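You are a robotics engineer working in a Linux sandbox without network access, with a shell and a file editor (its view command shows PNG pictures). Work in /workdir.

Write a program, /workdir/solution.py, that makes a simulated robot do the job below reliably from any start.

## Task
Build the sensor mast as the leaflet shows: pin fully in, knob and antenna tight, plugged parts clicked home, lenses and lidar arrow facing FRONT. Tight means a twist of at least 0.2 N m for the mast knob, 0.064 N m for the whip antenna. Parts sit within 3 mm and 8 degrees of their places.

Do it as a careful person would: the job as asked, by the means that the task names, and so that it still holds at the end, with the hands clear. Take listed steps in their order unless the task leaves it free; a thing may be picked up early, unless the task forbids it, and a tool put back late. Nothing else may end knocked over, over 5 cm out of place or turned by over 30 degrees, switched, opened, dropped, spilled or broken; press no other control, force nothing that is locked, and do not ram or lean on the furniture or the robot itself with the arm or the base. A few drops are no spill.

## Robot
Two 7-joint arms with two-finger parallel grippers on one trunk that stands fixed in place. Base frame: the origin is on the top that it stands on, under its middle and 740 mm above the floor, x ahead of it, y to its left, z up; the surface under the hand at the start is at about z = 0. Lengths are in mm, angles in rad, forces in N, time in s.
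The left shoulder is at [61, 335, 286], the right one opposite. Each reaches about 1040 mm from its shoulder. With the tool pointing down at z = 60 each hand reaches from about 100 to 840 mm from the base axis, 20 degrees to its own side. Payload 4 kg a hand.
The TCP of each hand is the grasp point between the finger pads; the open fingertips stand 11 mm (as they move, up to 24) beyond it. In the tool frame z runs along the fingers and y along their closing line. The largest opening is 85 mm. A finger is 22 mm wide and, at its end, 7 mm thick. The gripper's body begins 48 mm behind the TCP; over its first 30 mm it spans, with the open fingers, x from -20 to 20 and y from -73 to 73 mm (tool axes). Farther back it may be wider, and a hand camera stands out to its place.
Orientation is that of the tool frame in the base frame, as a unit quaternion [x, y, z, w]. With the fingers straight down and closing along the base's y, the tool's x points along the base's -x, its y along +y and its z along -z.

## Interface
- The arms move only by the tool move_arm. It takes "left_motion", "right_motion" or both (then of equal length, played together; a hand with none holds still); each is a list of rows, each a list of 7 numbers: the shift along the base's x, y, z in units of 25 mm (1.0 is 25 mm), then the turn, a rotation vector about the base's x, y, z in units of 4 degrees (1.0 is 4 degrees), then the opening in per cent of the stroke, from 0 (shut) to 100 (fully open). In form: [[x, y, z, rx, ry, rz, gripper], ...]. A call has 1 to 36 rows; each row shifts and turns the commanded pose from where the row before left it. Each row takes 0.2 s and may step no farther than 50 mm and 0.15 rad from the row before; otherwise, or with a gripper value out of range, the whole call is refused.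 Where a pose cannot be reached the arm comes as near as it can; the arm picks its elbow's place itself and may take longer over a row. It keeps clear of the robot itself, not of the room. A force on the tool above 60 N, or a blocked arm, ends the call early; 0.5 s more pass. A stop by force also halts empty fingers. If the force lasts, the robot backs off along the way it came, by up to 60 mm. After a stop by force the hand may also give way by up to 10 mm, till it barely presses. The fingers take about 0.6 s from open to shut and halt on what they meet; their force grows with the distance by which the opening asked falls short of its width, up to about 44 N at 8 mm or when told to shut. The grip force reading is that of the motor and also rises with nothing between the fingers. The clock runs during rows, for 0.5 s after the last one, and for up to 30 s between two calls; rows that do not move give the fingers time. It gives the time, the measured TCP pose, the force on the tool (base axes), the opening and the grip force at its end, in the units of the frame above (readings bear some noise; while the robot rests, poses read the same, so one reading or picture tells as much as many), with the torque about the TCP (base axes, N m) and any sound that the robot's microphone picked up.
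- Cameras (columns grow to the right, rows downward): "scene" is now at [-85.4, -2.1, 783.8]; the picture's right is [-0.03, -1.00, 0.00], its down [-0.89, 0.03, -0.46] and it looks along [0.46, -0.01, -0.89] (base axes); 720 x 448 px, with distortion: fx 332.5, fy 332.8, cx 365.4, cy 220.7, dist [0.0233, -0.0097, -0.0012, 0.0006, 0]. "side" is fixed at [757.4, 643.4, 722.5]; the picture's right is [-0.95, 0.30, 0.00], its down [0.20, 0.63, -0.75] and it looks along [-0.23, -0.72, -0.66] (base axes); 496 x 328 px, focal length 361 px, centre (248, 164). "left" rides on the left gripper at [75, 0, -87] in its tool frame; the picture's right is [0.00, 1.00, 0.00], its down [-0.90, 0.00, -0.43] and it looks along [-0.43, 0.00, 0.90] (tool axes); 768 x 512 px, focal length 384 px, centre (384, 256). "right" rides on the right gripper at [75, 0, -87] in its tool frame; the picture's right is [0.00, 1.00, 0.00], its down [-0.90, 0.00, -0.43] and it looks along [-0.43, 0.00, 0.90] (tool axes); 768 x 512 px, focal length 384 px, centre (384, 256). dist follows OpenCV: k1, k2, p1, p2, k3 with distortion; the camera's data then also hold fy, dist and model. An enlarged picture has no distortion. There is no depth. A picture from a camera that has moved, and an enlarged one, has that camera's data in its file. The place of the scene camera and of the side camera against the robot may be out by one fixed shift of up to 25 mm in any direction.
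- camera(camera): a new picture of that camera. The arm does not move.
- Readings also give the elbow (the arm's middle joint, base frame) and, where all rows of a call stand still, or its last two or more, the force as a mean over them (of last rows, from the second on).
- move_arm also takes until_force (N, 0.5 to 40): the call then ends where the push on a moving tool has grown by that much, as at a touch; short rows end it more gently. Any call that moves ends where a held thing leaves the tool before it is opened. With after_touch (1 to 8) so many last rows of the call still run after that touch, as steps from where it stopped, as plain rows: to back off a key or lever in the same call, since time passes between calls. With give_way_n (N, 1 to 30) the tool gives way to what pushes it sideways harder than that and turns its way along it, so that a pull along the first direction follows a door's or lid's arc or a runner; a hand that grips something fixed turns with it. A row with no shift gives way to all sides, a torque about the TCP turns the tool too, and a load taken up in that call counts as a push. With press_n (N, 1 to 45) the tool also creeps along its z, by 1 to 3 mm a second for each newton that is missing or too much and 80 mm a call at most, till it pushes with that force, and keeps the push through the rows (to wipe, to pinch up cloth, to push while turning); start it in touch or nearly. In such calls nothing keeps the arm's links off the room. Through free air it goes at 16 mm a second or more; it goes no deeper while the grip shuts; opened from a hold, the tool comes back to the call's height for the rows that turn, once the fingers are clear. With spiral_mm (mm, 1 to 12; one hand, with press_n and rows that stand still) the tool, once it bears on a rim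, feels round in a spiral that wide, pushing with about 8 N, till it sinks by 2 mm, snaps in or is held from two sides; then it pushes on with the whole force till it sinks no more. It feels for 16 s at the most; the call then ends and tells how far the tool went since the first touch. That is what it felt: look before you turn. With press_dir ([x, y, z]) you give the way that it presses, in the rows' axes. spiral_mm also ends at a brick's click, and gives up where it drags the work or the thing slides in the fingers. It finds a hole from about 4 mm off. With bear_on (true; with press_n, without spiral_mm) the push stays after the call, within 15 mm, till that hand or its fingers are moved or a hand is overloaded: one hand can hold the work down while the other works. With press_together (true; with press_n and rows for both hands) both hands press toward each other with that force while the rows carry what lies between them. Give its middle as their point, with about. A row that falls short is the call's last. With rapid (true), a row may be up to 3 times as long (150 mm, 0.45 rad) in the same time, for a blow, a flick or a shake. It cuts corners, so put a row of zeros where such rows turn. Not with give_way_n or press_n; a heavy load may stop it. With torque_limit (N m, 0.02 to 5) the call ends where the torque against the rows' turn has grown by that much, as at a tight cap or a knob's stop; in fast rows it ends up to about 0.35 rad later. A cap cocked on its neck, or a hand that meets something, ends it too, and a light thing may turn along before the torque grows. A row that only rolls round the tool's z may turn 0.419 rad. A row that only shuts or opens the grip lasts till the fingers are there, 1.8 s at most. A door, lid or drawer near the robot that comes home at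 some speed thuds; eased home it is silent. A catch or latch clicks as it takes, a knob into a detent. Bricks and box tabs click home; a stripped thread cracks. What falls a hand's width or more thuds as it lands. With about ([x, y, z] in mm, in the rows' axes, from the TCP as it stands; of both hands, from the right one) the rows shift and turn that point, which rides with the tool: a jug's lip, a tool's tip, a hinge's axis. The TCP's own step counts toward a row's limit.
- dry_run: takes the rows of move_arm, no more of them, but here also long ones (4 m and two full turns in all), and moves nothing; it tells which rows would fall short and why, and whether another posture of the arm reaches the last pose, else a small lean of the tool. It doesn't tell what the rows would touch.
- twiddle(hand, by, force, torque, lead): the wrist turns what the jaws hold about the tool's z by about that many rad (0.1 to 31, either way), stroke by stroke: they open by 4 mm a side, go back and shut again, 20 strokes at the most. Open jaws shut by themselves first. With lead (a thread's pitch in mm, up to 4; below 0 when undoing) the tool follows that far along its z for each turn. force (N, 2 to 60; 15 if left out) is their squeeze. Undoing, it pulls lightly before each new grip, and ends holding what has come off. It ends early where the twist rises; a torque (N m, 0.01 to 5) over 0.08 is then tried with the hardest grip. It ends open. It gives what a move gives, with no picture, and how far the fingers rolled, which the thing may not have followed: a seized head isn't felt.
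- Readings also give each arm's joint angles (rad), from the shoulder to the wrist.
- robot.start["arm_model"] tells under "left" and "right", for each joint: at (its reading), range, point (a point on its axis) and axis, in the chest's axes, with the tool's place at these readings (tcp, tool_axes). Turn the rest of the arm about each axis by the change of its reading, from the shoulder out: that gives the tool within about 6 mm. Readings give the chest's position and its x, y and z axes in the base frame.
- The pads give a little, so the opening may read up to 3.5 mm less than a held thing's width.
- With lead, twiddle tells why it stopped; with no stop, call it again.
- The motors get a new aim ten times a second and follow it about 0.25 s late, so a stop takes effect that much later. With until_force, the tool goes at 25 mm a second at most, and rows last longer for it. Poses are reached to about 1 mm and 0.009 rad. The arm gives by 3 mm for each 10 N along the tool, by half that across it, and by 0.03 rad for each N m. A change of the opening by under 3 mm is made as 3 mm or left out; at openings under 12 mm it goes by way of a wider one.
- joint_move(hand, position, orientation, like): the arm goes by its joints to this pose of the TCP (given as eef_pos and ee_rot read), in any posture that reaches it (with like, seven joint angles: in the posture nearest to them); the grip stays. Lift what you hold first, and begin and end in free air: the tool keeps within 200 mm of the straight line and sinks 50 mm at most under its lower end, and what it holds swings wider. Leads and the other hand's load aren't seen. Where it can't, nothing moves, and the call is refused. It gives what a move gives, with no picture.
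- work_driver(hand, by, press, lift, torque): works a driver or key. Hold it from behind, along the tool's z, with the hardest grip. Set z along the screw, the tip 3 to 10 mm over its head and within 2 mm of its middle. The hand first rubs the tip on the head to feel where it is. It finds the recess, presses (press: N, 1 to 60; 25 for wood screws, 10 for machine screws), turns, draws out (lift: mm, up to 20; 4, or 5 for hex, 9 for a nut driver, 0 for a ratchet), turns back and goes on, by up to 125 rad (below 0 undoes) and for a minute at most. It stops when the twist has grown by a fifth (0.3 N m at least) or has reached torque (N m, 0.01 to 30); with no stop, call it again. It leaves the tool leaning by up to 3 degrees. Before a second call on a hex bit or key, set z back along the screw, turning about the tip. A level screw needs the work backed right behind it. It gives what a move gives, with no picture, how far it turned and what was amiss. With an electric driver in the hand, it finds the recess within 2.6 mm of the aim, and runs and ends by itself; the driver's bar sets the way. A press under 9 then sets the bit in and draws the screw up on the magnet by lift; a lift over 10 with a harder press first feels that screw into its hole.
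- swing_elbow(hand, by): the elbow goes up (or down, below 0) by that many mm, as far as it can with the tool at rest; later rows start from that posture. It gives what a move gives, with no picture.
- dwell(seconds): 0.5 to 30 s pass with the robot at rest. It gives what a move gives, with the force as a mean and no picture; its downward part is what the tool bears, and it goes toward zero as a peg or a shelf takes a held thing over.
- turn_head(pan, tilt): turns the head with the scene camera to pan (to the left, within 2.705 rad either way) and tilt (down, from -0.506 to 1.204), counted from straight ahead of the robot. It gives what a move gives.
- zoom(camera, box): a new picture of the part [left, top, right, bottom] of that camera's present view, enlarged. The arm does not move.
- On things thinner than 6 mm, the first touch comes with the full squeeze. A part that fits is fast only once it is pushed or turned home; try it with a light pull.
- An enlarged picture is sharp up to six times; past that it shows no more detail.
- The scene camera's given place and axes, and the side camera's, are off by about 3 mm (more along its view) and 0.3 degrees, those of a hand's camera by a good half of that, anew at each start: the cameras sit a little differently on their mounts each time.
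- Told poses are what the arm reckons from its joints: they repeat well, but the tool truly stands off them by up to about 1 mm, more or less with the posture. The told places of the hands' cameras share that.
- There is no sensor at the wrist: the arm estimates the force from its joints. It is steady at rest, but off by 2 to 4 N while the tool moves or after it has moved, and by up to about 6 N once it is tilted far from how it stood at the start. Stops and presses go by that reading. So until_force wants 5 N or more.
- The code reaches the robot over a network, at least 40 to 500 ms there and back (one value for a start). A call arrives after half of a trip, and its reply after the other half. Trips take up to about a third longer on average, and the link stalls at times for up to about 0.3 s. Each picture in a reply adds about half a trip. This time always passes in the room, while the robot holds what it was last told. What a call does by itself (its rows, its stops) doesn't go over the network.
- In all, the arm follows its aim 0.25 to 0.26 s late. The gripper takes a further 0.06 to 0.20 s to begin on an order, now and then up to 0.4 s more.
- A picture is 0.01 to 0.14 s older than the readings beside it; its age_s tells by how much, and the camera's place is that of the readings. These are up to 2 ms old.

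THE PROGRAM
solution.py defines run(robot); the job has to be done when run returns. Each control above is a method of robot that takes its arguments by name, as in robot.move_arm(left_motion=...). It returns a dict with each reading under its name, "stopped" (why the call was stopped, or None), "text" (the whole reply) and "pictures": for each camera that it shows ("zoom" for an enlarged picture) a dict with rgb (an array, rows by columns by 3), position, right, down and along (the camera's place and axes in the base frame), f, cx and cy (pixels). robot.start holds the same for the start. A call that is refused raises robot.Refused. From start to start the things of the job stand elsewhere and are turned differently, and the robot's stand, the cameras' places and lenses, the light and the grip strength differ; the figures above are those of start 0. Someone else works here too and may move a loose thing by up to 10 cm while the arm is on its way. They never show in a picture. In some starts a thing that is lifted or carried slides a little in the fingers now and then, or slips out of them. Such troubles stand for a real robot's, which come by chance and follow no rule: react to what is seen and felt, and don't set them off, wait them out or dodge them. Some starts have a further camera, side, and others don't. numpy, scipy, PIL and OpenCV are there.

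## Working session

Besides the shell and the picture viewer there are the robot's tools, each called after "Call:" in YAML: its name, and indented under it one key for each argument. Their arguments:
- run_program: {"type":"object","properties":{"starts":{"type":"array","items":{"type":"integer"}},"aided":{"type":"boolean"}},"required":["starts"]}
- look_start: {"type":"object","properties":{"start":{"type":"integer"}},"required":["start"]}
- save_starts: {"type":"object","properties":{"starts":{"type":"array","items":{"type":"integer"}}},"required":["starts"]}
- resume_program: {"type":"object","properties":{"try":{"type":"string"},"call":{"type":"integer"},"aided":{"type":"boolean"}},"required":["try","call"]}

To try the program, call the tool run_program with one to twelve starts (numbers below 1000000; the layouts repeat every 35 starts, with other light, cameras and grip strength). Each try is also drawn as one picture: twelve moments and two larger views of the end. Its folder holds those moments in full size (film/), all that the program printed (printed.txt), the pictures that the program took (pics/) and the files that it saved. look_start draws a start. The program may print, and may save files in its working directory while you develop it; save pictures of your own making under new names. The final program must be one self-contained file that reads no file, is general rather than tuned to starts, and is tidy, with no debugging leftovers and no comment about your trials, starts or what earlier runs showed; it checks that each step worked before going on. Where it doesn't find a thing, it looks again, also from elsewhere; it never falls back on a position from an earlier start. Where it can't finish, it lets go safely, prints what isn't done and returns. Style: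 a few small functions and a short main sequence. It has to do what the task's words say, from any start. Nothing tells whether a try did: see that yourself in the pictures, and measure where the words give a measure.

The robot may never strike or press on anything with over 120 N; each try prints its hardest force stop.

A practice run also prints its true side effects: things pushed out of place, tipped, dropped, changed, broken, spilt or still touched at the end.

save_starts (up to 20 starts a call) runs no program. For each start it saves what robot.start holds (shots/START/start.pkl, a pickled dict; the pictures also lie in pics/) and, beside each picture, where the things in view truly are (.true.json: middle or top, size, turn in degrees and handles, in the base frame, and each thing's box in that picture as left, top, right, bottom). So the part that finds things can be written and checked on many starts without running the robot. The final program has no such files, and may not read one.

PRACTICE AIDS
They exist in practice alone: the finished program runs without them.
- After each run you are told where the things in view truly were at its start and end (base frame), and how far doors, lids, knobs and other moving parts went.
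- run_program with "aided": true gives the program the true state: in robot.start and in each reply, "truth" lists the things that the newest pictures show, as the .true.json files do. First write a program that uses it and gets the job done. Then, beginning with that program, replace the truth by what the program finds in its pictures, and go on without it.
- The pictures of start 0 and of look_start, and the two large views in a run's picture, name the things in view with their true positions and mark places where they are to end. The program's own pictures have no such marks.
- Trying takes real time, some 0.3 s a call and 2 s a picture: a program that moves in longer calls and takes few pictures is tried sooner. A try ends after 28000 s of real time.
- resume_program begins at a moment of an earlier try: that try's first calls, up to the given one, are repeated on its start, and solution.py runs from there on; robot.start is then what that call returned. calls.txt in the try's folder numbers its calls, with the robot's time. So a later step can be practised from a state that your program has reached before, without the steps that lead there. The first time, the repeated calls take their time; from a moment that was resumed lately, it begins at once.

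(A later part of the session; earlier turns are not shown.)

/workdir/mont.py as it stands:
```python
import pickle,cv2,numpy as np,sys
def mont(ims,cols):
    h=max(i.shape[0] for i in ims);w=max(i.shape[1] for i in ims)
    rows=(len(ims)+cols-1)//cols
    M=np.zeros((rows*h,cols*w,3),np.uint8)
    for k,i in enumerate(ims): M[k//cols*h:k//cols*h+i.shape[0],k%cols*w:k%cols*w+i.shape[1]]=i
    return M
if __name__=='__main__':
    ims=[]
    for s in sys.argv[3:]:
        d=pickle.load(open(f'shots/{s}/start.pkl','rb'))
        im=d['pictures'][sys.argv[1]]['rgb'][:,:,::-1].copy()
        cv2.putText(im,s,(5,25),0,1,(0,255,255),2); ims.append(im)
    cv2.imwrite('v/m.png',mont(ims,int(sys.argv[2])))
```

```bash
cd /workdir && cat src/h_bench.py src/i_plan.py
```

```text
# ------------------------------------------------------------------ what lies where

@dataclass(eq=False)
class Part:
    kind: Kind
    at: np.ndarray = None  # None while its place is not known
    host: object = None  # the part to which it is fitted
    home: bool = False  # whether it is fully in its seat
    left_at: np.ndarray = None  # where it last left the fingers

    @property
    def middle(self):
        return place(self.at @ shift(self.kind.shape.middle))


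class Bench:
    """The two hands, and all that they have seen of the table."""

    UNSEEN = [(Shape([prism(MAT, 0, 280, 1500, 1500)], spacing=900), np.eye(4))]

    def __init__(self, robot):
        readings = dict(robot.start)
        self.hands = [Hand(robot, name, readings) for name in ("right", "left")]
        self.parts = [Part(kind) for kind in KINDS.values() for name, _, _ in STEPS if name == kind.name]
        self.foot = Part(Kind("foot", FOOT, (GREY,), 60, 1, [], ()))
        self.kit = self.leaflet = None
        self.doubted = {name: [] for name in KINDS}  # places where a close look found no such part
        self.shunned = []  # tool poses of moves that went wrong

    def loose(self, name=None):
        return [part for part in self.parts if not part.host and name in (None, part.kind.name)]

    def part(self, name):
        return next(part for part in (self.foot, *self.parts) if part.kind.name == name)

    def strayed(self, part):
        """Whether a loose part last left the fingers over the stand."""
        return part.left_at is not None and length(place(part.left_at - self.foot.at)[:2]) < 120

    def move(self, part, at):
        """Notes a part's new pose; what is fitted to it goes along."""
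        change, part.at = at @ inverse(part.at), at
        for other in self.parts:
            if other.host is part:
                self.move(other, change @ other.at)

    def things(self, but=None):
        loads = [hand.load for hand in self.hands]
        things = [(part.kind.shape, part.at) for part in (self.foot, *self.parts) if part not in (but, *loads)]
        return [(shape, at) for shape, at in [(TRUNK, np.eye(4)), (LEAFLET, self.leaflet), *things] if at is not None]

    def other(self, hand):
        return self.hands[hand is self.hands[0]]

    def obstacles(self, but=None):
        return self.things(but) + [(shape, self.kit) for shape in (BOARD, RESTS) if self.kit is not None]

    def nearest_hands(self, point):
        return sorted(self.hands, key=lambda hand: abs(length((point - hand.shoulder)[:2]) - 430) + 90 * hand.parked)

    def go(self, hand, goal, more=()):
        """Takes a hand to a posture, with the other one out of its way."""
        other = self.other(hand)
        for mover, to in [(other, other.rest)] * (not other.parked) + [(hand, goal)]:
            clear_of = [thing for thing in more if mover.room([thing], mover.angles[None]) > 0]
            travel(mover, to, self.obstacles() + self.other(mover).body() + clear_of)

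    def face(self, hands, point, distance, choices, more=()):
        """Turns a camera on the point, along a sight of the first choice that serves, and gives its hand."""
        for hand, sights in itertools.product(hands, choices):
            obstacles = self.obstacles() + self.other(hand).body(self.other(hand).rest) + list(more)
            for goal in itertools.islice(viewpoints(hand, point, distance, sights, obstacles), 4):
                with contextlib.suppress(NoWay):
                    self.go(hand, goal, more)
                    return hand
        raise NoWay("no hand can look there")

    def overviews(self, points):
        """Views from high up of those points that a hand can face."""
        views = []
        for point in sorted(points, key=lambda point: self.nearest_hands(point)[0].parked):
            with contextlib.suppress(NoWay):
                hand = self.face(self.nearest_hands(point), point, 530, [cone(0, 15)], self.UNSEEN)
                views.append(hand.look([(TRUNK, np.eye(4)), *self.other(hand).body()]))
        if not views:
            raise NoWay("no hand can look over the table")
        return views


SURVEYS = [np.array([[330, -20, 0], [110, 60, 0], [-110, 60, 0], [-330, -20, 0.0]]),
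           grid([400, 0, -400], [-120, 140]).reshape(-1, 3)]


def level(at):
    return over(*place(at)[:2]) @ turn(Z, np.arctan2(at[1, 0], at[0, 0]) / DEG)


def find_kit(bench):
    """Finds the foot with its FRONT, and the board; gives the views that it took."""
    views = []
    for places in (grid([480], [-230, 230]), grid([300, 650], [-330, 0, 330])):
        views += bench.overviews(places.reshape(-1, 3))
        rough = find_standing(FOOT_ON_BOARD, views, 30)[0] @ turn(Z, [0, 90, 180, 270])
        foot, match = best_fit(FOOT, rough, views, reach=4, doubt=ON_TABLE)
        if match > CLEAR_MATCH:
            bench.foot.at = level(foot)
            bench.kit = level(fit(BOARD, level(foot), views, 4, ON_TABLE)[0])
            return views
    raise Trouble("the mast foot is not to be seen")


def find_leaflet(bench, views):
    """Notes where the leaflet stands, and tells whether it is clearly seen."""
    for view in views:
        view.reset([(BOARD, bench.kit)] + [(part.kind.shape, part.at) for part in bench.parts if part.host])
    known = [] if bench.leaflet is None else [bench.leaflet]
    at, match = best_fit(LEAFLET, [*known, *find_standing(LEAFLET, views, 60)[:6]], views, reach=8, doubt=ON_TABLE)
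    if match > CLEAR_MATCH or not known:
        bench.leaflet = at
    return match > CLEAR_MATCH


def follow_kit(bench, views):
    """Follows the board and the foot if they have been pushed."""
    for view in views:
        view.reset([(LEAFLET, bench.leaflet)])
    bench.kit = level(find_again(BOARD, bench.kit, views, 8))
    top = bench.foot if bench.loose("deck") else bench.part("deck")
    at = find_again(top.kind.shape, top.at, views, 4)
    bench.move(bench.foot, level(at))
    bench.move(top, at)


def take_stock(bench, views, thorough):
    """Finds roughly where each loose part lies; if thorough, also on the stand."""
    known = [(LABEL, bench.kit), (LEAFLET_SHADE, bench.leaflet), (TRUNK_SHADE, np.eye(4))]
    for part in bench.loose():
        part.at = None
    for searched in ((), (*STAND, LEAFLET_SHADE))[:1 + thorough]:
        for view in views:
            view.reset(known + bench.things(), searched)
        for part in [part for name in KINDS for part in bench.loose(name)]:
            if part.at is None and (searched or not bench.strayed(part)):
                part.at = locate(part.kind, views, bench.kit, bench.doubted[part.kind.name], bool(searched))
                for view in views if part.at is not None else ():
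                    view.blank(part.kind.shape, part.at)


def survey(bench, thorough=False):
    """Looks the table over anew, and from further places while a part is missing."""
    views = []
    for places in SURVEYS:
        views += bench.overviews(carry(bench.kit, places))
        leaflet_seen = find_leaflet(bench, views)
        follow_kit(bench, views)
        take_stock(bench, views, places is SURVEYS[-1])
        if leaflet_seen and not thorough and all(part.at is not None for part in bench.parts):
            break
    return views


def close_views(bench, part, toward=-Z):
    """Two enlarged views of a part: one about along `toward`, and one from as far from that as can be had."""
    point, size, screens = part.middle, 2 * part.kind.shape.radius + 55, bench.things(part)
    sights = open_sights(point, cone(27, 36), screens)
    distance = 200 + size / 2.5
    hand = bench.face(bench.nearest_hands(point), point, distance, [sights[sights @ toward > 0.3], sights, cone(0, 14)])
    first = hand.look(screens, point, size)
    sights = np.vstack([sights, cone(0, 14)])
    apart = np.arccos(np.minimum(sights @ unit(point - place(first.camera)), 1)) / DEG
    hand = bench.face([hand, bench.other(hand)], point, distance, [sights[apart > some] for some in (48, 25)])
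    return [first, hand.look(screens, point, size)]


def aim_cameras(bench, views):
    """Finds how each camera is turned on its mount, from near and far views of the level foot."""
    foot, links = bench.foot.at, []
    for view, own in zip(views, np.eye(len(views))):
        tool = view.camera @ inverse(view.hand.mount)
        swing = -np.vstack([np.cross(tool[:3, :3].T, place(foot) - place(tool)).T, tool[:3, :3]])
        links.append(np.c_[np.eye(6), np.kron([view.hand is hand for hand in bench.hands], swing),
                           np.kron(own, np.eye(6))])
    doubt = np.r_[5, 5, 0.3, 1e-5, 1e-5, 0.02, [2e-3] * 6, ([0.2] * 3 + [4e-4] * 3) * len(views)]
    unknowns = adjust(FOOT, foot, views, links, doubt, 3)[0]
    bench.foot.at = nudge(foot, unknowns[:6])
    for hand, spin in zip(bench.hands, unknowns[6:12].reshape(2, 3)):
        hand.mount = pose(Rotation.from_rotvec(spin).as_matrix()) @ hand.mount


def inspect(bench, part):
    """Finds the exact pose of a loose part; where it is not as last seen, the table is searched again."""
    doubted = bench.doubted[part.kind.name]
    for search_round, toward in enumerate((-Z, X, Y, -Y)):
        if search_round:
            survey(bench, thorough=search_round > 1)
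        if part.at is None:
            doubted.clear()
            continue
        views = close_views(bench, part, toward)
        for view in views if storey(part.middle[2]) else ():
            view.reset(searched=STAND)
        at, match = recognise(part.kind, part.at, views)
        if match > GOOD_MATCH and all(view.frames(carry(at, part.kind.shape.skin)).mean() > 0.6 for view in views):
            part.at = at
            return
        doubted.append(place(part.at))
    raise Trouble("it is not to be found")


# ------------------------------------------------------------------ choosing grips

# How far the pads reach past a pinch's middle, and what that costs; the last two suit flat sides only.
BITES = {12: 0, 8: 0.15, 5.5: 0.45, 3.5: 1.1, 0: 2.5, -3.5: 4}
PLAY, BACK_OFF, LIFT, HOVER, SAG = 8, 55, 45, 22, 35
REGRIP = 2  # the cost of setting a part down and taking it again
NEAR = 110  # a part whose middle lies within so many mm of another's may be in the way of a grip on it


@dataclass
class Move:
    """How one hand takes a part and where it brings it."""
    cost: float
    hand: Hand = None
    twin: np.ndarray = None  # the turn of the part onto itself that the grip is meant for
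    grip: np.ndarray = None  # the tool's pose in the part
    width: float = 0
    approach: np.ndarray = None  # the posture from which the hand closes in
    target: np.ndarray = None  # the part's pose at the end
    arrival: np.ndarray = None  # the posture that holds the part clear of its target
    aside: bool = False  # whether the part is only set down, for another grip


@lru_cache
def grips(kind):
    """All tool poses that hold a part, in its frame, with their widths and costs."""
    tools, widths, costs = [], [], []
    angles = np.arange(0, 360, 10)[:, None]
    slant = np.abs((angles + 45) % 90 - 45) * DEG
    depths = (list(BITES) - 8 * np.sin(slant)) / np.cos(slant)
    for (middle, line, width, *extra), side in itertools.product(kind.pinches, (1, -1)):
        ahead = X if line @ Z else -Z
        start = pose(np.c_[np.cross(side * line, ahead), side * line, ahead], middle)
        some = (start @ turn(Y, angles[:, 0])[:, None] @ shift((depths - tip(width))[..., None] * Z)).reshape(-1, 4, 4)
        points = carry(some, gripper_points(round(width))[0])
        fouls = kind.shape.distance(points.reshape(-1, 3), 1).reshape(len(some), -1).min(1) < -0.8
        fouls |= np.resize(list(BITES), len(some)) < (-4 if kind.flat_sides else 1)
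        tools, widths = tools + list(some), widths + [width] * len(some)
        costs += list(np.where(fouls, np.inf, np.resize(list(BITES.values()), len(some)) + sum(extra)))
    return np.array(tools), np.array(widths), np.array(costs)


def touches(height, easy_lean):
    """Like `grips`, for poses in which the shut fingertips touch the z axis from above, at a height."""
    leans = np.arange(0, 91, 2.5)
    corners = np.outer(np.sign(leans), -5.85 * X) + (tip(0) - 5) * Z
    tools = product(over(0, 0, height + 5), turn(Z, np.arange(0, 360, 15)), turn(Y, 180 + leans) @ shift(-corners))
    return tools, np.zeros(len(tools)), np.resize(np.square(leans / easy_lean), len(tools))


def tightness(tools, widths, way_out, obstacles):
    """The cost of the room that the gripper has at each tool pose, as it comes and as it leaves."""
    room = np.full(len(tools), 30.0)
    for width in np.unique(widths):
        for play, back, out in ((0, 0, 0), (PLAY, 0, 0), (PLAY, 20, 0), (PLAY, BACK_OFF, 0), (0, 0, 0.4), (0, 0, 1)):
            some = np.flatnonzero((widths == width) & (room > 0.8))
            points, extra = gripper_points(round(width + play))
            for batch in np.array_split(some, len(some) // 1500 + 1) if len(some) else ():
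                there = carry(nudge(tools[batch], out * way_out) @ shift(-back * Z), points)
                room[batch] = np.minimum(room[batch], (clearance(obstacles, there, 14) - extra).min(1))
    return np.where(room > 0.8, 2.5 * np.exp(-np.abs(room) / 1.4), np.inf)


def reach(hand, tools, back_off, way_out, obstacles):
    """For each tool pose the cost of its best posture, and that posture backed off and on the way out."""
    costs, stops = np.full(len(tools), np.inf), np.zeros((len(tools), 2, 7))
    angles, which = hand.chain.postures(tools) if len(tools) else ([], [])
    if len(angles):
        cost, others = hand.chain.strain(angles), []
        good = hand.arm_room(obstacles, angles) > 12
        for there in (tools[which] @ shift(-back_off * Z), nudge(tools[which], way_out)):
            other, reached = hand.chain.solve(there, angles, 5)
            good &= reached & (hand.arm_room(obstacles, other) > 12)
            cost, others = np.maximum(cost, hand.chain.strain(other)), others + [other]
        order = np.flatnonzero(good)[np.argsort(-cost[good])]
        costs[which[order]], stops[which[order]] = cost[order], np.stack(others, 1)[order]
    return costs, stops


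class Station:
    """The costs and postures, by hand, of each grip on a part at each of some poses."""

    def __init__(self, bench, part, poses, holds, way_out=LIFT * Z, lean=0.4, back_off=BACK_OFF):
        self.poses, self.way_out, (self.grips, self.widths, costs) = poses, way_out, holds
        tools, obstacles = product(poses, self.grips), bench.obstacles(part)
        tilt = np.arccos(np.clip(-tools[:, 2, 2], -1, 1)) / DEG
        costs = np.where(tilt < 76, np.tile(costs, len(poses)) + lean * (tilt / 45) ** 2, np.inf)
        for bad in bench.shunned:
            costs += 1.5 * np.exp(-np.square((tools - bad) / [0.6, 0.6, 0.6, 40]).sum((1, 2)))
        some = np.isfinite(costs)
        costs[some] += tightness(tools[some], np.tile(self.widths, len(poses))[some], way_out, obstacles)
        some = np.flatnonzero(np.isfinite(costs))
        turned = np.diff(tools[some, :3, :3], axis=0, prepend=0).round(5).any((1, 2))  # bites share a posture
        self.costs, self.stops, spread = {}, {}, np.cumsum(turned) - 1
        for hand in bench.hands:
            other = bench.other(hand)
            strains, stops = reach(hand, tools[some[turned]], back_off, way_out, obstacles + other.body(other.rest))
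            self.costs[hand], self.stops[hand] = costs.copy(), np.zeros((len(costs), 2, 7))
            self.costs[hand][some] += strains[spread]
            self.stops[hand][some] = stops[spread]
            self.costs[hand].shape, self.stops[hand].shape = (len(poses), -1), (len(poses), -1, 2, 7)

    def arrival(self, hand, which, grip):
        tool = nudge(self.poses[which] @ self.grips[grip], self.way_out)
        return hand.chain.solve(tool[None], self.stops[hand][which, grip, 1:])[0][0]


def best_move(part, start, end, onward=0):
    """The cheapest move between two stations; `onward` is what each pose at the end will cost later."""
    best = Move(np.inf)
    for hand in start.costs:
        first, last = start.costs[hand], end.costs[hand] + np.reshape(onward, (-1, 1))
        for grip in np.argsort(first.min(0) + last.min(0))[:40]:
            approach, arrival = start.stops[hand][:, grip, 0, None], end.stops[hand][:, grip, 1]
            costs = (first[:, grip, None] + last[:, grip] + 0.3 * hand.parked
                     + 0.1 * np.abs(approach - hand.angles).max(2) + 0.2 * np.abs(approach - arrival).max(2))
            a, b = np.unravel_index(np.argmin(costs), costs.shape)
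            if costs[a, b] < best.cost:
                best = Move(costs[a, b], hand, part.kind.turns[a], start.grips[grip], start.widths[grip],
                            approach[a, 0], end.poses[b], end.arrival(hand, b, grip))
    return best


def free_rests(bench, part, far_from=0):
    """Poses in which the part can be set down on bare board."""
    points = carry(bench.kit, grid(np.arange(-300, 301, 10), np.arange(-105, 106, 10), 19).reshape(-1, 3))
    points = points[length(points - far_from) > NEAR + 20]
    room = np.min([clearance(bench.things(part) + [(RESTS, bench.kit)], points + up * Z, 70, False)
                   for up in (0, 45, 90)], 0) - length(points - place(bench.kit @ over(0, 60))) / 15
    first = points[np.argmax(room)]
    second = points[np.argmax(room - 100 * (length(points - first) < 140))]
    shape, soles = part.kind.shape, list(part.kind.soles)
    if np.min(np.dot(soles, part.at[2, :3] @ part.kind.turns[:, :3, :3].T)) > -0.95:
        soles.append(-part.at[2, :3])
    lies = [over(0, 0, BOARD_TOP - 19 + np.max((shape.corners - shape.middle) @ sole))
            @ pose(Rotation.align_vectors([-Z], [sole])[0].as_matrix()) for sole in soles]
    return product(shift([first, second]), turn(Z, np.arange(0, 360, 45)), np.array(lies), shift(-shape.middle))


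def onward_costs(rests, end, twins):
    """For each pose at a rest, the cost of the further moves that bring the part to its seat."""
    later = np.full(len(rests.poses), np.inf)
    for _ in range(3):
        costs = [here + np.minimum(end.costs[hand].min(0), (here + later[:, None]).min(0))
                 for hand, here in rests.costs.items()]
        later = np.repeat(np.min(costs, (0, 2)).reshape(-1, twins).min(1), twins) + REGRIP
    return later


def plan(bench, part, seats):
    """The best move of a part to one of the seats, or to a rest from which it can be gripped better."""
    kind = part.kind
    tools, widths, costs = grips(kind)
    start = Station(bench, part, part.at @ kind.turns, (tools, widths, costs))
    straight = np.where((tools[:, 2, 2] < -0.999) | (kind.pitch == 0), costs, np.inf)
    end = Station(bench, part, product(seats, kind.turns), (tools, widths, straight),
                  seats[0, :3, 2] * (kind.depth + HOVER), lean=0.8)
    move, turns = best_move(part, start, end), kind.turns[::max(kind.twins // 4, 1)]
    useful = np.isfinite(np.vstack([*start.costs.values(), *end.costs.values()])).any(0)
    for dear, some in ((5.5, useful), (11, True)):
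        if move.cost > dear:
            holds = tools, widths, np.where(some, costs, np.inf)
            rests = Station(bench, part, product(free_rests(bench, part), turns), holds)
            detour = best_move(part, start, rests, onward_costs(rests, end, len(turns)))
            if detour.cost + len(bench.shunned) / 4 < move.cost:  # each further detour has to gain more
                move = replace(detour, aside=True)
    return move


def plan_removal(bench, part, point):
    """The best move of a part to a rest far from a point."""
    holds, turns = grips(part.kind), part.kind.turns
    rests = product(free_rests(bench, part, point), turns[::max(len(turns) // 4, 1)])
    tumble = length(rests[:, 2, :3] - (part.at @ turns)[:, None, 2, :3]).min(0)
    start, end = (Station(bench, part, poses, holds) for poses in (part.at @ turns, rests))
    return replace(best_move(part, start, end, REGRIP * tumble), aside=True)


def escapes(bench, part):
    """Level shifts that a part is free to make, those that end with the most room around it first."""
    skin, obstacles = carry(part.at, part.kind.shape.rough.skin) + 2 * Z, bench.obstacles(part)
    headings = turn(Z, np.arange(0, 360, 15))[:, :3, 0]
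    funnel = np.vstack([(part.kind.shape.radius + out) * headings + [*part.middle[:2], skin[:, 2].min() + up]
                        for out, up in ((0, 2), (15, 2), (15, 45), (0, 90), (50, 90))])
    steps = np.vstack([30 * headings, 55 * headings])
    free = clearance(obstacles, np.linspace(skin, skin + steps[:, None], 8, axis=1)[:, 1:], 5).min((1, 2)) > -2
    free &= carry(inverse(bench.kit), part.middle + 1.5 * steps)[:, 1] > -150  # clear of the table's edge
    return steps[free][np.argsort((clearance(obstacles, funnel + steps[:, None]) < 0).mean(1)[free])]


def plan_shove(bench, part):
    """Where the shut fingertips can come down behind a hemmed-in part, and how they push it from there."""
    shape, (tools, widths, costs) = part.kind.shape, touches(0, 40)
    corners = carry(part.at, shape.corners) - part.middle
    for step, depth in itertools.product(escapes(bench, part), (0.6, 0.3)):
        run_up = unit(step) * (13 - np.min(corners @ unit(step)))
        start = shift(part.middle - run_up + depth * corners[:, 2].min() * Z)
        clear = clearance([(shape, part.at)], carry(start @ tools, gripper_points(0)[0]), 5).min(1) > 2
        edge_on, _, ahead = (unit(step) @ tools[:, :3, :3]).T  # fingers that lean over the part would jam it
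        holds = tools, widths, np.where(clear, costs + np.abs(edge_on) + 8 * np.maximum(-ahead, 0), np.inf)
        station = Station(bench, part, start[None], holds, step + 7 * unit(step))
        move = best_move(part, station, station)
        if move.cost < 16:
            return move, station.way_out
    raise Trouble("there is no room to grip it")
```

```bash
cd /workdir && cat src/g_hand.py; cat ctx.sh ev.sh
```

```text
# ------------------------------------------------------------------ the robot's hands

PRESS_DEPTH = 0.7  # mm for each N by which a press leaves the commanded pose beyond the tool


class Trouble(Exception):
    """A step did not go as planned."""


class NoWay(Trouble):
    """An arm has no free way to its goal."""


class Refusal(Trouble):
    """The robot refused a call."""


def clearance(obstacles, points, within=30, table=True):
    """How far points (any array of them) lie from the table and the obstacles."""
    flat = points.reshape(-1, 3)
    out, low, high = np.minimum(flat[:, 2] + (0 if table else np.inf), within), flat.min(0), flat.max(0)
    for shape, at in obstacles:
        middle = carry(at, shape.middle[None])
        if length(middle - np.clip(middle, low, high))[0] < shape.radius + within:
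            out = np.minimum(out, shape.distance(carry(inverse(at), flat), within))
    return out.reshape(points.shape[:-1])


@lru_cache(64)
def gripper_points(opening):
    """Points on the gripper, and the extra room that each of them wants."""
    y, z = opening / 2, tip(opening)
    lines = [(3, (0, 6.5), [0]), (8, (0, 6.5), [0.3]), (10.7, (0, 6.5), range(3, 35, 5)),
             (8, [13.5], range(8, 35, 6)), (2.7, [13.5], (8, 14, 23, 32))]
    ends = [(a * x, b * (y + out), z - back) for x, outs, backs in lines
            for a, b, out, back in itertools.product((-1, 1), (-1, 1), outs, backs)]
    points = np.vstack([ends, fingers(opening).corners[-64:], fingers(opening).skin[::2], PALM.skin[::2],
                        PALM.corners[::2]])
    return points, np.clip((z - 20 - points[:, 2]) / 8, 0, 8)


class Hand:
    """One arm with its gripper and camera."""

    def __init__(self, robot, name, readings):
        self.robot, self.name, self.readings = robot, name, readings
        chest = pose(np.transpose(readings["chest axes"]), readings["chest position"])
        self.chain = Chain(readings["arm_model"][name], chest)
        self.shoulder = self.chain.points[1]
        self.mount, self.cast = MOUNT, np.zeros(3)  # of its camera
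        aside = over(380, np.sign(self.shoulder[1]) * 570, 430) @ turn(Z, np.arange(0, 360, 30)) @ turn(Y, 180)
        rests = self.chain.postures(aside)[0]
        self.rest = rests[np.argmin(self.chain.strain(rests) + 0.2 * np.abs(rests[:, [2, 4, 6]]).sum(1))]
        self.aim, self.opening = self.tool, FULL_OPENING  # as they were last commanded
        self.load = None  # the part that it holds
        self.held = None  # that part's pose in the tool
        self.clicked = False  # whether a click was heard since it set out for its present part

    def read(self, what):
        return np.array(self.readings[f"{self.name}_{what}"], float)

    @property
    def tool(self):
        return pose(Rotation.from_quat(self.read("ee_rot")).as_matrix(), self.read("eef_pos"))

    @property
    def angles(self):
        return self.read("joint angles")

    @property
    def width(self):
        return float(self.read("grip_width"))

    @property
    def parked(self):
        return np.abs(self.angles - self.rest).max() < 0.15

    @property
    def load_at(self):
        return self.tool @ self.held

    def release(self):
        """Notes that the load has left the fingers, and gives it."""
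        part, self.load = self.load, None
        part.at = part.left_at = self.load_at
        return part

    def body(self, angles=None):
        """The arm and gripper as obstacles."""
        tool, joints, _ = (a[0] for a in self.chain.forward(np.array([self.angles if angles is None else angles])))
        ball = 58 * unit(np.array([way for way in itertools.product((-1, 0, 1), repeat=3) if any(way)], float))
        links = [(WHITE, ConvexHull(np.vstack([joints[a] + ball, joints[b] + ball])))
                 for a, b in ((1, 3), (3, 5), (5, 6))]
        return [(Shape(links, spacing=150), np.eye(4)), (PALM, tool), (fingers(round(self.width)), tool)]

    def arm_room(self, obstacles, angles):
        joints = self.chain.forward(angles)[1]
        spine = np.concatenate([np.linspace(joints[:, a], joints[:, b], count, axis=1)
                                for a, b, count in ((2, 3, 5), (3, 5, 8), (5, 6, 5))], axis=1)
        return (clearance(obstacles, spine, 90) - np.r_[[56] * 14, 50, 44, 40, 40]).min(1)

    def room(self, obstacles, angles):
        """How near the arm, its gripper and its load come to anything in each posture."""
        points, extra = gripper_points(round(self.width))
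        if self.load:
            skin = carry(self.held, self.load.kind.shape.rough.skin)
            points, extra = np.vstack([points, skin]), np.r_[extra, np.zeros(len(skin))]
        hand_room = (clearance(obstacles, carry(self.chain.forward(angles)[0], points)) - extra).min(1)
        return np.minimum(hand_room, self.arm_room(obstacles, angles))

    def room_after(self, obstacles, steps):
        """The room after each of some shifts of the tool; none where it is out of reach."""
        angles, reached = self.chain.solve(shift(steps) @ self.tool, np.tile(self.angles, (len(steps), 1)))
        return reached * self.room(obstacles, angles)

    def call(self, control, **arguments):
        try:
            reply, width = getattr(self.robot, control)(**arguments), self.width
        except self.robot.Refused as refusal:
            raise Refusal(str(refusal)) from None
        self.readings.update(reply)
        self.clicked |= any(sound in (reply.get("heard") or "") for sound in ("snap", "click"))
        if "press_n" in arguments:
            self.aim = shift(PRESS_DEPTH * arguments["press_n"] * np.array(arguments["press_dir"])) @ self.tool
        elif reply["stopped"]:
            self.aim = self.tool
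        if self.load and self.width < 3:
            self.release().at = None
            raise Trouble("it slipped out of the fingers")
        slid = abs(self.width - width) > 3 or "left the tool" in (reply["stopped"] or "")
        if self.load and slid and not self.clicked:
            raise Trouble("it slid in the fingers")
        return reply

    def glide(self, step, stride=25, rest=0, **options):
        """Shifts (and turns) the tool straight by `step`, `stride` mm a row, then stands for `rest` rows."""
        step = np.r_[step, 0, 0, 0][:6]
        count = min(36 - rest, int(np.ceil(max(length(step[:3]) / stride, length(step[3:]) / 0.12, 1))))
        percent = float(np.clip(100 * self.opening / FULL_OPENING, 0, 100))
        row = (step / count / np.repeat([25, 4 * DEG], 3)).tolist()
        rows = [row + [percent]] * count + [[0] * 6 + [percent]] * rest
        self.aim = nudge(self.aim, step)
        return self.call("move_arm", **{f"{self.name}_motion": rows}, **options)

    def glide_to(self, tool, stride=25, **options):
        reply = self.glide(gap(self.aim, tool), stride, **options)
        if not options and length(gap(self.tool, tool)[:3]) > 5:
            raise NoWay(f"the {self.name} arm falls short of its aim")
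        return reply

    def withdraw(self, step, stride):
        """Shifts the tool out of touch by `step`, counted from where it truly is."""
        if length(gap(self.aim, self.tool)[:3]) > 3:
            self.glide(gap(self.aim, self.tool)[:3], 45)
        self.glide(step, stride)
        self.aim = self.tool

    def grip(self, opening):
        self.opening = opening
        self.glide(np.zeros(3))

    def twiddle(self, by, **options):
        reply = self.call("twiddle", hand=self.name, by=by, **options)
        self.aim, self.opening = self.tool, self.width if by > 0 else 0
        return reply

    def swing(self, angles):
        """Goes to a posture by the joints; a refused move is made in halves, a short one as a glide."""
        tool, before = self.chain.forward(angles[None])[0][0], self.aim
        try:
            self.aim = tool
            reply = self.call("joint_move", hand=self.name, position=place(tool).tolist(), like=angles.tolist(),
                              orientation=Rotation.from_matrix(tool[:3, :3]).as_quat().tolist())
        except Refusal:
            self.aim = before
            if np.abs(angles - self.angles).max() > 0.4 and length(gap(before, tool) / np.repeat([40, 0.2], 3)) > 1:
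                self.swing((self.angles + angles) / 2)
                return self.swing(angles)
            reply = self.glide_to(tool)
        if reply["stopped"]:
            raise Trouble(reply["stopped"])

    def look(self, screens=(), point=None, size=None):
        """A view from the hand's camera: all of it, or `size` mm around a point."""
        if point is None:
            picture = self.robot.camera(camera=self.name)["pictures"][self.name]
        else:
            whole = self.robot.start["pictures"][self.name]
            frame = np.array(whole["rgb"].shape[1::-1], float)
            *across, depth = place(inverse(self.tool @ self.mount) @ shift(point))
            half = frame / 2 * np.clip(size * whole["f"] / depth / frame[1], 1 / 6, 0.98)
            middle = np.array(across) * whole["f"] / depth + [whole["cx"], whole["cy"]]
            middle = np.clip(middle, half + 1, frame - half - 1)
            box = np.r_[middle - half, middle + half].tolist()
            picture = self.robot.zoom(camera=self.name, box=box)["pictures"]["zoom"]
        axes = Rotation.from_matrix(np.transpose([picture[axis] for axis in ("right", "down", "along")])).as_matrix()
        tool = pose(axes @ MOUNT[:3, :3].T, self.read("eef_pos"))
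        return View(picture, tool @ self.mount, [(fingers(round(self.width)), tool), *screens], self)

    def calibrate(self):
        """Finds the camera's colour cast and, from how it sees the open pads, where it truly sits."""
        pictures = (self.robot.start["pictures"], self.robot.camera(camera=self.name)["pictures"])
        shape, views = Shape(pads(self.width)), [View(some[self.name], MOUNT) for some in pictures]
        fits = [fit(shape, guess, views, 1.5, (3, 3, 3, 1e-4, 1e-4, 1e-4))
                for guess in shift(2.5 * np.vstack([0 * X, np.eye(3), -np.eye(3)]))]
        self.mount = inverse(max(fits, key=lambda found: found[1].mean())[0]) @ MOUNT
        self.cast = colour_cast(views)


def dense(postures):
    return np.vstack([np.linspace(a, b, int(np.abs((b - a) * [3, 3, 2, 2, 1, 1, 0.5]).max() / 0.07) + 2)
                      for a, b in zip(postures, postures[1:])])


def ways(hand, goal):
    """Lists of postures that lead to the goal, the lowest and straightest first."""
    start = hand.angles
    here, there = place(hand.chain.forward(np.array([start, goal]))[0])
    if not hand.load:
        yield np.array([start, goal])
    legs = int(max(length(there - here) / 260, np.abs(goal - start)[:6].max())) + 1
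    swerves = [0 * X, *turn(Z, np.arange(0, 360, 45))[:, :3, 0] * 60]
    for swerve, lift, ends in itertools.product(swerves, (0, 40, 90, 160, 260), ((), (0,), (1,), (0, 1))):
        share = np.sort(np.r_[np.arange(1, legs + (legs == 1 and lift > 0)) / max(legs, 2), ends])[:, None]
        middle = start + share * (goal - start)
        if len(share):
            tools = hand.chain.forward(middle)[0]
            tools[:, :3, 3] = here + share * (there - here) + swerve
            tools[:, 2, 3] = max(here[2], there[2]) + lift
            middle = np.clip(hand.chain.solve(tools, middle)[0], hand.chain.low + 0.1, hand.chain.high - 0.1)
        yield np.vstack([start, middle, goal])


def way_to_rest(hand, angles, free):
    """Postures that lead out of a tight place to the arm's rest, found by short random steps."""
    dice, tree = np.random.default_rng(0), [angles[None]]
    for _ in range(300):
        way = tree[dice.integers(len(tree) * 2 // 3, len(tree))]
        step = dice.normal([8, 0, 25, 0, 0, 0], [30, 30, 20, 0.15, 0.15, 0.3]) * dice.uniform(0.3, 1.3)
        onward, reached = hand.chain.solve(nudge(hand.chain.forward(way[-1:])[0], step), way[-1:])
        if reached[0] and free([way[-1], onward[0]]):
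            tree.append(np.vstack([way, onward]))
            if free([onward[0], hand.rest]):
                return np.vstack([tree[-1], np.linspace(onward[0], hand.rest, 5)[1:]])
    raise NoWay(f"no free way for the {hand.name} arm")


def route(hand, goal, obstacles):
    """Postures that lead to the goal; only near its ends may the way be as tight as they are."""
    ends = np.array([hand.angles, goal])
    places, rooms = place(hand.chain.forward(ends)[0]), hand.room(obstacles, ends)

    def free(way):
        postures = dense(way)
        away = length(place(hand.chain.forward(postures)[0])[:, None] - places)
        wanted = (rooms - 2 + away / 20 + np.clip(-rooms, 0, away / 5)).min(1)
        return np.all(hand.room(obstacles, postures) > np.minimum(wanted, 14))

    for way in filter(free, ways(hand, goal)):
        return way
    way = [*way_to_rest(hand, hand.angles, free), *way_to_rest(hand, goal, free)[-2::-1]]
    for first, posture in enumerate(way):
        del way[first + 1:next((n for n in range(len(way) - 1, first, -1) if free([posture, way[n]])), 0)]
    return way


def travel(hand, goal, obstacles):
    """Goes to a posture, in legs so short that the robot does not choose a path of its own for them."""
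    for here, there in itertools.pairwise(route(hand, goal, obstacles)):
        for angles in np.linspace(here, there, int(np.abs(there - here)[:6].max()) + 2)[1:]:
            if np.abs(angles - hand.angles).max() > 0.015:
                hand.swing(angles)


def viewpoints(hand, point, distance, sights, obstacles):
    """Free postures, the handiest first, from which the camera sees the point along one of the sights."""
    if not len(sights):
        return
    ray = [20 / distance - 0.42, 0, 0.91]  # in the tool; it passes clear of the fingertips
    upright = [Rotation.align_vectors([sight], [ray])[0].as_matrix() for sight in sights]
    spins = np.array([turn(sight, np.arange(0, 360, 30))[:, :3, :3] @ base for sight, base in zip(sights, upright)])
    tools = pose(spins, point - distance * sights[:, None] - spins @ place(hand.mount)).reshape(-1, 4, 4)
    angles, _ = hand.chain.postures(tools)
    if len(angles):
        angles = angles[np.argsort(hand.chain.strain(angles) + 0.7 * np.abs(angles - hand.angles).max(1))]
        for batch in np.array_split(angles, len(angles) // 40 + 1):
            yield from batch[hand.room(obstacles, batch) > 20]


def open_sights(point, sights, obstacles):
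    """The lines of sight to a point that nothing stands in."""
    return sights[clearance(obstacles, point - sights[:, None] * np.arange(70, 300, 15)[:, None]).min(1) > 18]


def cone(*tilts):
    """Lines of sight that lean from straight down by the given angles, all round."""
    return np.array([(turn(Z, heading) @ turn(Y, tilt))[:3, :3] @ -Z
                     for tilt in tilts for heading in range(0, 360, 45 if tilt else 360)])


#!/bin/sh
# ctx.sh RUN 'pattern' before after
grep -B${3:-6} -A${4:-0} "$2" runs/$1/log.txt | sed "s/move_ //; s/{.until_force.: /uf/; s/ t[0-9]* / /; s/stopped //; s/([a-z]* hand): //; s/{'M.*\]}//; s/\.0\b//g" | cut -c1-${W:-135}
#!/bin/sh
# ev.sh RUN name from-pattern n : events about one part
awk -v p="$3" 'index($0,p){f=1} f' runs/$1/log.txt | grep -E "PRINT|PLAN|TRUTH.*$2|inspect|STOCK|last_look|check_seated" | sed -E "s/^STOCK ([0-9]+).* ($2(\[[^]]*\]| NONE))( $2(\[[^]]*\]| NONE))?.*/STOCK \1 \2\4/; s/ n1 d .*\] mid/ mid/; s/\.[0-9]\b//g; s/^ *//" | head -${4:-20} | cut -c1-120
```

```bash
cd /workdir && grep -n "is not where it was\|no free way\|PRINT" runs/038_start181/log.txt | cut -c1-140 | head -40; W=150 ./ctx.sh 038_start181 'deck is not where' 14 24
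```

```text
39:PRINT INJECT drop mast 10
42:PRINT mast: dropped on purpose
218:PRINT INJECT drop lidar 5.5
221:PRINT lidar: dropped on purpose
265:PRINT beacon: no free way for the left arm
300:PRINT beacon: no free way for the left arm
360:PRINT beacon: the deck is not where it was
736:PRINT The sensor mast is built.
   fit124 inspect beacon m0.81 n1 d [0.7 0.1 6.9] [104.6 -88.7 0.4] mid [476.7 342.6 22.2] tilt [92]
PLAN beacon cost 5 left  w 22 tilts 22 70 tip [0 -5 18] cpu 3.5
  #340 l [0 0 0]  p [527.3 363.7 145.2] F [-0 -1 0] w 30  
  #341 l joint   p [503.8 326.4 90.6] F [1 -1 2] w 30  
   fit126 last_look beacon m0.88 n198 d [-0.3 -0.8 -0] [0 0 0] mid [476.4 341.9 22.2] tilt [92]
  #343 l [-6.8 3.1 -18.5]  p [496.3 329.4 71.6] F [0 -1 1] w 30  
  #344 l [-11.4 6.7 -32.4] uf14} p [485.6 336 38.7] F [0 -0 1] w 30  
  #345 l [0 0 0]  p [485.4 336.1 38.5] F [0 -0 1] w 22.1  
  #346 l [0 0 45] uf20} p [485.6 335.9 83.8] F [1 1 -0] w 22.1  
  #347 l joint   p [465.1 257.7 209] F [0 -0 -0] w 22.1  
  #348 l joint   p [444.3 179.7 168.9] F [-2 0 -1] w 22.1  
  #349 l [0 0 94.8]  p [444.1 179.3 263.7] F [-2 1 -0] w 22.1  
  #351 l [0 0 -94.8]  p [444.5 179.1 169] F [-2 0 0] w 22.1  
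   fit127 sight_host deck m0.00 n1 d [0 0 0] [0 0 0] mid [500.7 178.4 110.1] tilt [0]
PRINT beacon: the deck is not where it was
  #352 l [0 0 35] uf15} p [444.3 179.3 204.1] F [-2 1 2] w 22.1  
  #353 l joint   p [463.8 257.3 204.2] F [0 -2 -1] w 22.1  
  #354 l joint   p [485.2 336.2 118.3] F [-0 -1 1] w 22.1  
  #355 l [0 -0 -68] uf9} p [485.5 336.3 49.5] F [-0 -0 2] w 22.1  
  #356 l [0 0 -20] uf7} p [485.2 336.2 39.8] F [-1 -0 1] w 22.1 in row 10 touch 
  #357 l [0 0 0]  p [485.2 336.3 39.8] F [-1 -0 1] w 30  
  #358 l [17.9 -10.4 51]  p [503.3 325.7 90.9] F [-1 -0 0] w 30  
  #359 l joint   p [359.2 117.7 421.6] F [-1 -1 0] w 30  
  #361 l joint   p [499 53.4 398.9] F [-1 -0 2] w 30  
  #363 l joint   p [718.7 133.6 399.4] F [-2 1 1] w 30  
  #365 l joint   p [594 446.7 408.7] F [-0 -0 0] w 30  
  #366 l joint   p [380.2 570.4 429.9] F [-1 -2 1] w 30  
  #367 r joint   p [166.9 72.2 398.5] F [2 0 -1] w 56  
   fit128 find_leaflet leaflet m0.86 n1 d [-0.6 1.9 0.1] [0 0 0] mid [421 -87.5 131.8] tilt [0]
   fit130 find_again board m0.92 n1 d [-1.1 1 1.1] [0 0 0] mid [500.2 200.5 6.6] tilt [0]
   fit132 find_again deck m0.73 n1 d [-0.8 1.1 0.5] [0 -0 0.1] mid [500 179.5 110.5] tilt [0]
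STOCK 4 receiver[294 261 27] lamp[173 57 22] lamp[754 324 23] camera[273 199 31] camera[781 267 30] beacon NONE
  #369 r joint   p [128.9 187.6 402.6] F [-2 -2 -2] w 56  
  #371 r joint   p [131.2 39.2 422.2] F [0 2 -2] w 56  
  #373 r joint   p [408 25.2 412] F [-2 0 -0] w 56  
  #375 r joint   p [796.9 -43.6 398.1] F [0 1 -2] w 56  
  #377 r joint   p [379.9 -569.8 429.9] F [0 0 1] w 56  
  #378 l joint   p [542.4 391.8 413.6] F [-2 0 0] w 30  
  #380 l joint   p [788.5 398.3 399.1] F [-1 -1 2] w 30  
```

```bash
cd /workdir && ./ev.sh 038_start181 beacon 'deck is not where' 40; cat im.py; grep -n "TRUTH.*beacon" runs/038_start181/log.txt | tail -8 | cut -c1-200
```

```text
PRINT beacon: the deck is not where it was
STOCK 4 beacon NONE
STOCK 10 beacon NONE
STOCK 4 beacon NONE
STOCK 10 beacon[476 344 16]
fit154 inspect beacon m0.84 mid [477 343 22] tilt [92]
PLAN beacon cost 7 left  w 22 tilts 32 60 tip [0 -2 19] cpu 6
fit156 last_look beacon m0.88 n205 d [-0 -0 0] [0 0 0] mid [476 343 22] tilt [92]
fit161 check_seated beacon m0.79 mid [445 162 130] tilt [2]
fit165 inspect receiver m0.88 mid [293 261 24] tilt [6]
PLAN receiver cost 2 right  w 42 tilts 15 11 tip [0 1 4] cpu 1
fit167 last_look receiver m0.89 n261 d [0 -0 -0] [-0 0 -0] mid [294 261 24] tilt [6]
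fit172 check_seated receiver m0.91 mid [574 150 120] tilt [1]
fit176 inspect lamp m0.81 mid [174 55 22] tilt [90]
PLAN lamp cost 8 left ASIDE w 25 tilts 20 20 tip [-5 -2 15] cpu 7
fit178 last_look lamp m0.83 n207 d [-0 -0 0] [-0 0 -0] mid [173 55 22] tilt [90]
fit183 inspect lamp m0.86 mid [511 299 22] tilt [90]
PLAN lamp cost 4 left  w 25 tilts 60 31 tip [-2 -2 13] cpu 1
fit185 last_look lamp m0.87 n221 d [-0 0 0] [-0 -0 0] mid [511 299 22] tilt [90]
fit190 check_seated lamp m0.86 mid [540 223 126] tilt [1]
fit194 inspect lamp m0.82 mid [747 327 22] tilt [90]
PLAN lamp cost 8 left ASIDE w 35 tilts 11 10 tip [-7 -1 10] cpu 4
fit196 last_look lamp m0.84 n246 d [-0 0 -0] [0 -0 -0] mid [746 327 22] tilt [90]
fit201 inspect lamp m0.82 mid [701 220 22] tilt [90]
PLAN lamp cost 5 right  w 25 tilts 40 50 tip [-3 -2 15] cpu 0
fit203 last_look lamp m0.82 n226 d [1 -0 0] [-0 -0 -0] mid [702 219 22] tilt [90]
fit211 check_seated lamp m0.75 mid [461 224 126] tilt [2]
fit215 inspect camera m0.79 mid [273 198 31] tilt [0]
PLAN camera cost 1 right  w 39 tilts 10 10 tip [-2 -6 9] cpu 1
fit217 last_look camera m0.84 n239 d [0 -0 0] [-0 0 0] mid [273 198 31] tilt [0]
fit222 check_seated camera m0.78 mid [419 226 129] tilt [1]
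fit226 inspect camera m0.69 mid [779 265 31] tilt [0]
PLAN camera cost 0 left  w 39 tilts 10 10 tip [-2 -6 9] cpu 0
fit228 last_look camera m0.82 n239 d [-0 -0 -0] [0 -0 0] mid [778 265 31] tilt [0]
fit233 check_seated camera m0.80 mid [582 227 127] tilt [0]
PRINT The sensor mast is built.
# im.py RUN 'range(..)' [cols] -> v/m.png of fit overlays
import sys,pickle,cv2,glob
from mont import mont
I=pickle.load(open((glob.glob(f'runs/{sys.argv[1]}'))[0]+'/ims.pkl','rb')); cv2.imwrite('v/m.png',mont([cv2.imdecode(I[i],1) for i in eval(sys.argv[2]) if i<len(I)],int(sys.argv[3]) if len(sys.argv)>3 else 6))
316:    TRUTH status beacon [477 342 22] 56.0 91
```

```bash
cd /workdir && cat src/e_fit.py
```

```text
# ------------------------------------------------------------------ fitting shapes to pictures

# Each paint as normal spreads of log(red / green), log(green / blue) and log(green): means, then widths.
PAINTS = {
    BOARD_PAINT: [(0.2, 0.32, 4.95, 0.035, 0.045, 0.18), (0.22, 0.33, 4.7, 0.04, 0.055, 0.28)],
    MAT: [(-0.2, 0.27, 5.0, 0.045, 0.045, 0.18), (-0.19, 0.28, 4.75, 0.055, 0.055, 0.28)],
    WOOD: [(0.22, 0.4, 5.1, 0.05, 0.06, 0.3)],
    BLACK: [(0.05, 0.1, 4.35, 0.04, 0.045, 0.25), (0.08, 0.2, 3.8, 0.1, 0.11, 0.22)],
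    GREY: [(0.02, 0.08, 4.75, 0.035, 0.04, 0.22), (0.07, 0.14, 4.4, 0.07, 0.07, 0.3)],
    WHITE: [(0.04, 0.11, 5.42, 0.03, 0.045, 0.12), (0.05, 0.12, 5.25, 0.03, 0.045, 0.16)],
    STEEL: [(0.06, 0.13, 5.15, 0.05, 0.07, 0.28), (0.17, 0.28, 4.8, 0.08, 0.1, 0.3)],
    BRASS: [(0.38, 0.75, 4.4, 0.08, 0.15, 0.3), (0.17, 0.45, 5.15, 0.07, 0.17, 0.25)],
    YELLOW: [(0.24, 1.3, 4.95, 0.08, 0.3, 0.32), (0.08, 0.65, 5.45, 0.07, 0.35, 0.13)],
    ORANGE: [(0.64, 1.5, 4.7, 0.07, 0.4, 0.28), (0.48, 0.7, 4.9, 0.1, 0.25, 0.25)],
    RED: [(1.05, 0.17, 4.25, 0.24, 0.07, 0.36)],
    GREEN: [(-0.76, 0.61, 4.85, 0.09, 0.06, 0.32), (-0.48, 0.47, 5.15, 0.12, 0.07, 0.18)],
    BLUE: [(-0.26, -0.27, 4.75, 0.09, 0.1, 0.36)],
    GLASS: [(-0.25, -0.42, 4.1, 0.09, 0.18, 0.3), (-0.12, -0.1, 4.2, 0.09, 0.12, 0.35),
            (0.1, 0.07, 4.2, 0.07, 0.07, 0.3)],
    PAPER: [(0.05, 0.12, 5.25, 0.03, 0.045, 0.18), (0.04, 0.11, 4.7, 0.06, 0.06, 0.4)]}


def colours(logs):
    """The three numbers by which paints are told, from the logarithms of red, green and blue."""
    red, green, blue = np.moveaxis(logs, -1, 0)
    return np.stack([red - green, green - blue, green])


def colour_cast(views):
    """The shift of hue that puts the board, the mat and the paper among the commonest colours of the views."""
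    *hues, light = np.hstack([colours(view.logs[::8, ::8].reshape(-1, 3)) for view in views])
    counts = np.histogram2d(*hues, 201, [(-1.005, 1.005)] * 2, weights=(light > 4.6) & (light < 5.5))[0]
    common = np.log(cv2.GaussianBlur(counts, (0, 0), 2) + 0.1)
    casts = grid(*[np.arange(-0.3, 0.3, 0.01)] * 2).reshape(-1, 3)
    cells = np.int32(100 * (casts[:, None] + [PAINTS[paint][0][:3] for paint in (BOARD_PAINT, MAT, PAPER)]) + 100.5)
    return np.float32(casts[np.argmax(common[cells[..., 0], cells[..., 1]].sum(1))])


class View:
    """A picture, the pose of its camera and the things (shape, pose) that may stand in its way."""

    def __init__(self, picture, camera, screens=(), hand=None):
        self.rgb, self.focal, self.hand = picture["rgb"], picture["f"], hand
        self.centre = np.array([picture["cx"], picture["cy"]]) - 0.5
        self.camera, self.screens = camera, list(screens)
        self.logs = cv2.GaussianBlur(np.log(self.rgb + np.float32(12)), (0, 0), 1.1)
        self.reset()

    def reset(self, known=(), searched=()):
        """Frees every second pixel for searches, but for those of screens and known things not to be searched."""
        self.free = np.pad(np.ones_like(self.rgb[2:-2:2, 2:-2:2, 0]), 1)
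        for shape, at in [*self.screens, *known]:
            if shape not in searched:
                self.blank(shape, at)

    @cached_property
    def slopes(self):
        across, down = (cv2.Sobel(self.logs, -1, *order) / 8 for order in ((1, 0), (0, 1)))
        return np.dstack([(across * across).sum(2), (across * down).sum(2), (down * down).sum(2)])

    @cached_property
    def likeness(self):
        """For each paint and every second pixel: from -1 (looks like the table) to 1 (looks like that paint)."""
        colour = colours(self.logs[::2, ::2])
        colour -= np.multiply.outer(self.hand.cast, np.clip((5.59 - colour[2]) / 0.2, 0, 1))  # glare shows no cast
        chance = np.array([np.mean([np.exp(-0.5 * np.square((colour - spread[:3]) / spread[3:]).sum(0))
                                    / spread[3:].prod() for spread in np.float32(PAINTS[paint])[..., None, None]], 0)
                           for paint in sorted(PAINTS)])
        rest = np.tensordot([0.5, 0.35, 0.15], chance[:3], 1) + 0.03 * chance[3:].max(0) + 0.02
        return np.float32(np.clip(np.log(chance / rest + 1e-9) / 3, -1, 1))

    def blank(self, shape, at):
        """Leaves the pixels of a known thing out of all further searches."""
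        for _, hull in shape.solids:
            outline = cv2.convexHull(np.int32(self.project(carry(at, hull.points)) / 2 + 0.5))
            cv2.fillConvexPoly(self.free, outline, 0)
            cv2.polylines(self.free, [outline], True, 0, int(2.5 * self.scale(place(at))) + 1)

    def pixels(self, points, poses=np.eye(4)[None]):
        """Where the points fall in `free`, as flat indices, when each of the poses carries them."""
        lens = np.c_[np.diag([self.focal, self.focal, 0])[:, :2], [*self.centre + 1, 2], np.zeros(3)]
        chains = np.swapaxes(lens @ inverse(self.camera) @ poses, 0, 1).astype(np.float32, order="C")
        across, down, depth = chains @ np.float32(np.c_[points, np.ones(len(points))].T)
        depth, (rows, columns) = np.maximum(depth, 1), self.free.shape
        row, column = np.clip(down / depth, 0, rows - 1), np.clip(across / depth, 0, columns - 1)
        return np.int32(row) * columns + np.int32(column)

    def project(self, points):
        local = (points - place(self.camera)) @ self.camera[:3, :3]
        return local[..., :2] / np.maximum(local[..., 2:], 1) * self.focal + self.centre

    def scale(self, point):
        """Pixels for each mm at a point."""
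        return self.focal / max((point - place(self.camera)) @ self.camera[:3, 2], 30)

    def frames(self, points):
        return between(self.project(points), 3, np.array(self.rgb.shape[1::-1]) - 4)

    def sees(self, points):
        seen = self.frames(points)
        for shape, at in self.screens:
            back = inverse(at)
            eye, local = place(back @ self.camera), carry(back, points)
            near = seen & (length(np.cross(unit(local - eye), shape.middle - eye)) < shape.radius)
            if near.any():
                seen[near] = ~shape.hides(eye, local[near]) & (shape.distance(local[near], 1) > -1)
        return seen


def sample(image, pixels):
    return cv2.remap(image, pixels.astype(np.float32), None, cv2.INTER_LINEAR)


def edge_pull(shape, at, view, reach):
    """How the picture's edges within about `reach` mm pull on a shape: the normal equations for a
    step of its pose, and how well each of its visible edge points is matched."""
    points, along = shape.edges_seen(place(inverse(at) @ view.camera))
    points, along = carry(at, points), along @ at[:3, :3].T
    seen = view.sees(points)
    if seen.sum() < 8:
        return np.zeros((6, 6)), np.zeros(6), np.zeros(1)
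    points, along, scale = points[seen], along[seen], view.scale(points[seen].mean(0))
    pixels = view.project(points)
    normal = unit(view.project(points + 0.1 * along) - pixels)[:, ::-1] * [1, -1]
    spread = max(reach * scale, 1.0)
    offsets = np.arange(-int(2.5 * spread) - 2, int(2.5 * spread) + 3)
    xx, xy, yy = np.moveaxis(sample(view.slopes, pixels[:, None] + normal[:, None] * offsets[:, None]), 2, 0)
    energy = xx * normal[:, :1] ** 2 + 2 * xy * normal[:, :1] * normal[:, 1:] + yy * normal[:, 1:] ** 2
    slope = np.sqrt(np.maximum(4 * energy - 3 * (xx + yy), 0))
    before, peak, after = slope[:, :-2], slope[:, 1:-1], slope[:, 2:]
    where = offsets[1:-1] + np.clip((after - before) / np.maximum(4 * peak - 2 * before - 2 * after, 1e-9), -1, 1)
    weight = ((peak > before) & (peak >= after)) * peak ** 3 / (peak ** 3 + 0.022 ** 3)
    weight = weight * np.exp(-0.5 * (where / spread) ** 2)
    total = weight.sum(1)
    miss = (weight * where).sum(1) / (total + 1e-9) / scale
    pull = np.stack([np.sum((view.project(points + 0.1 * axis) - pixels) * normal, 1) for axis in (X, Y, Z)], 1)
    jac = np.c_[pull, np.cross(points - place(at), pull)] * 10 / scale
    trust = total / (total + 0.15) / (0.3 + reach) ** 2
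    return jac.T @ (jac * trust[:, None]), jac.T @ (trust * miss), weight.max(1)


def adjust(shape, at, views, links, doubt, reach):
    """Finds unknowns of the given doubt that bring the shape onto the edges of all views; each view's
    link turns the unknowns into a step of the pose. Gives them and how well each edge point matches."""
    unknowns, prior = np.zeros(len(doubt)), np.diag(1 / np.square(doubt))
    for now in [*np.geomspace(reach, 0.25, int(4 * np.log2(reach / 0.25)) + 2), 0.25]:
        pulls = [edge_pull(shape, nudge(at, link @ unknowns), view, now) for view, link in zip(views, links)]
        matrix = prior + sum(link.T @ pull[0] @ link for pull, link in zip(pulls, links))
        vector = sum(link.T @ pull[1] for pull, link in zip(pulls, links)) - prior @ unknowns
        unknowns += np.linalg.solve(matrix, vector)
    return unknowns, np.concatenate([pull[2] for pull in pulls])


def fit(shape, at, views, reach=2.0, doubt=(5, 5, 5, 0.2, 0.2, 0.2), axes=np.eye(3)):
    """Refines a pose whose doubt is given along `axes`; each further view may itself be a little off."""
    links = [np.c_[np.kron(np.eye(2), axes), np.kron(own[1:], np.eye(6, 3))] for own in np.eye(len(views))]
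    unknowns, matches = adjust(shape, at, views, links, np.r_[doubt, [0.4] * 3 * (len(views) - 1)], reach)
    return nudge(at, np.mean(links, 0) @ unknowns), matches
```

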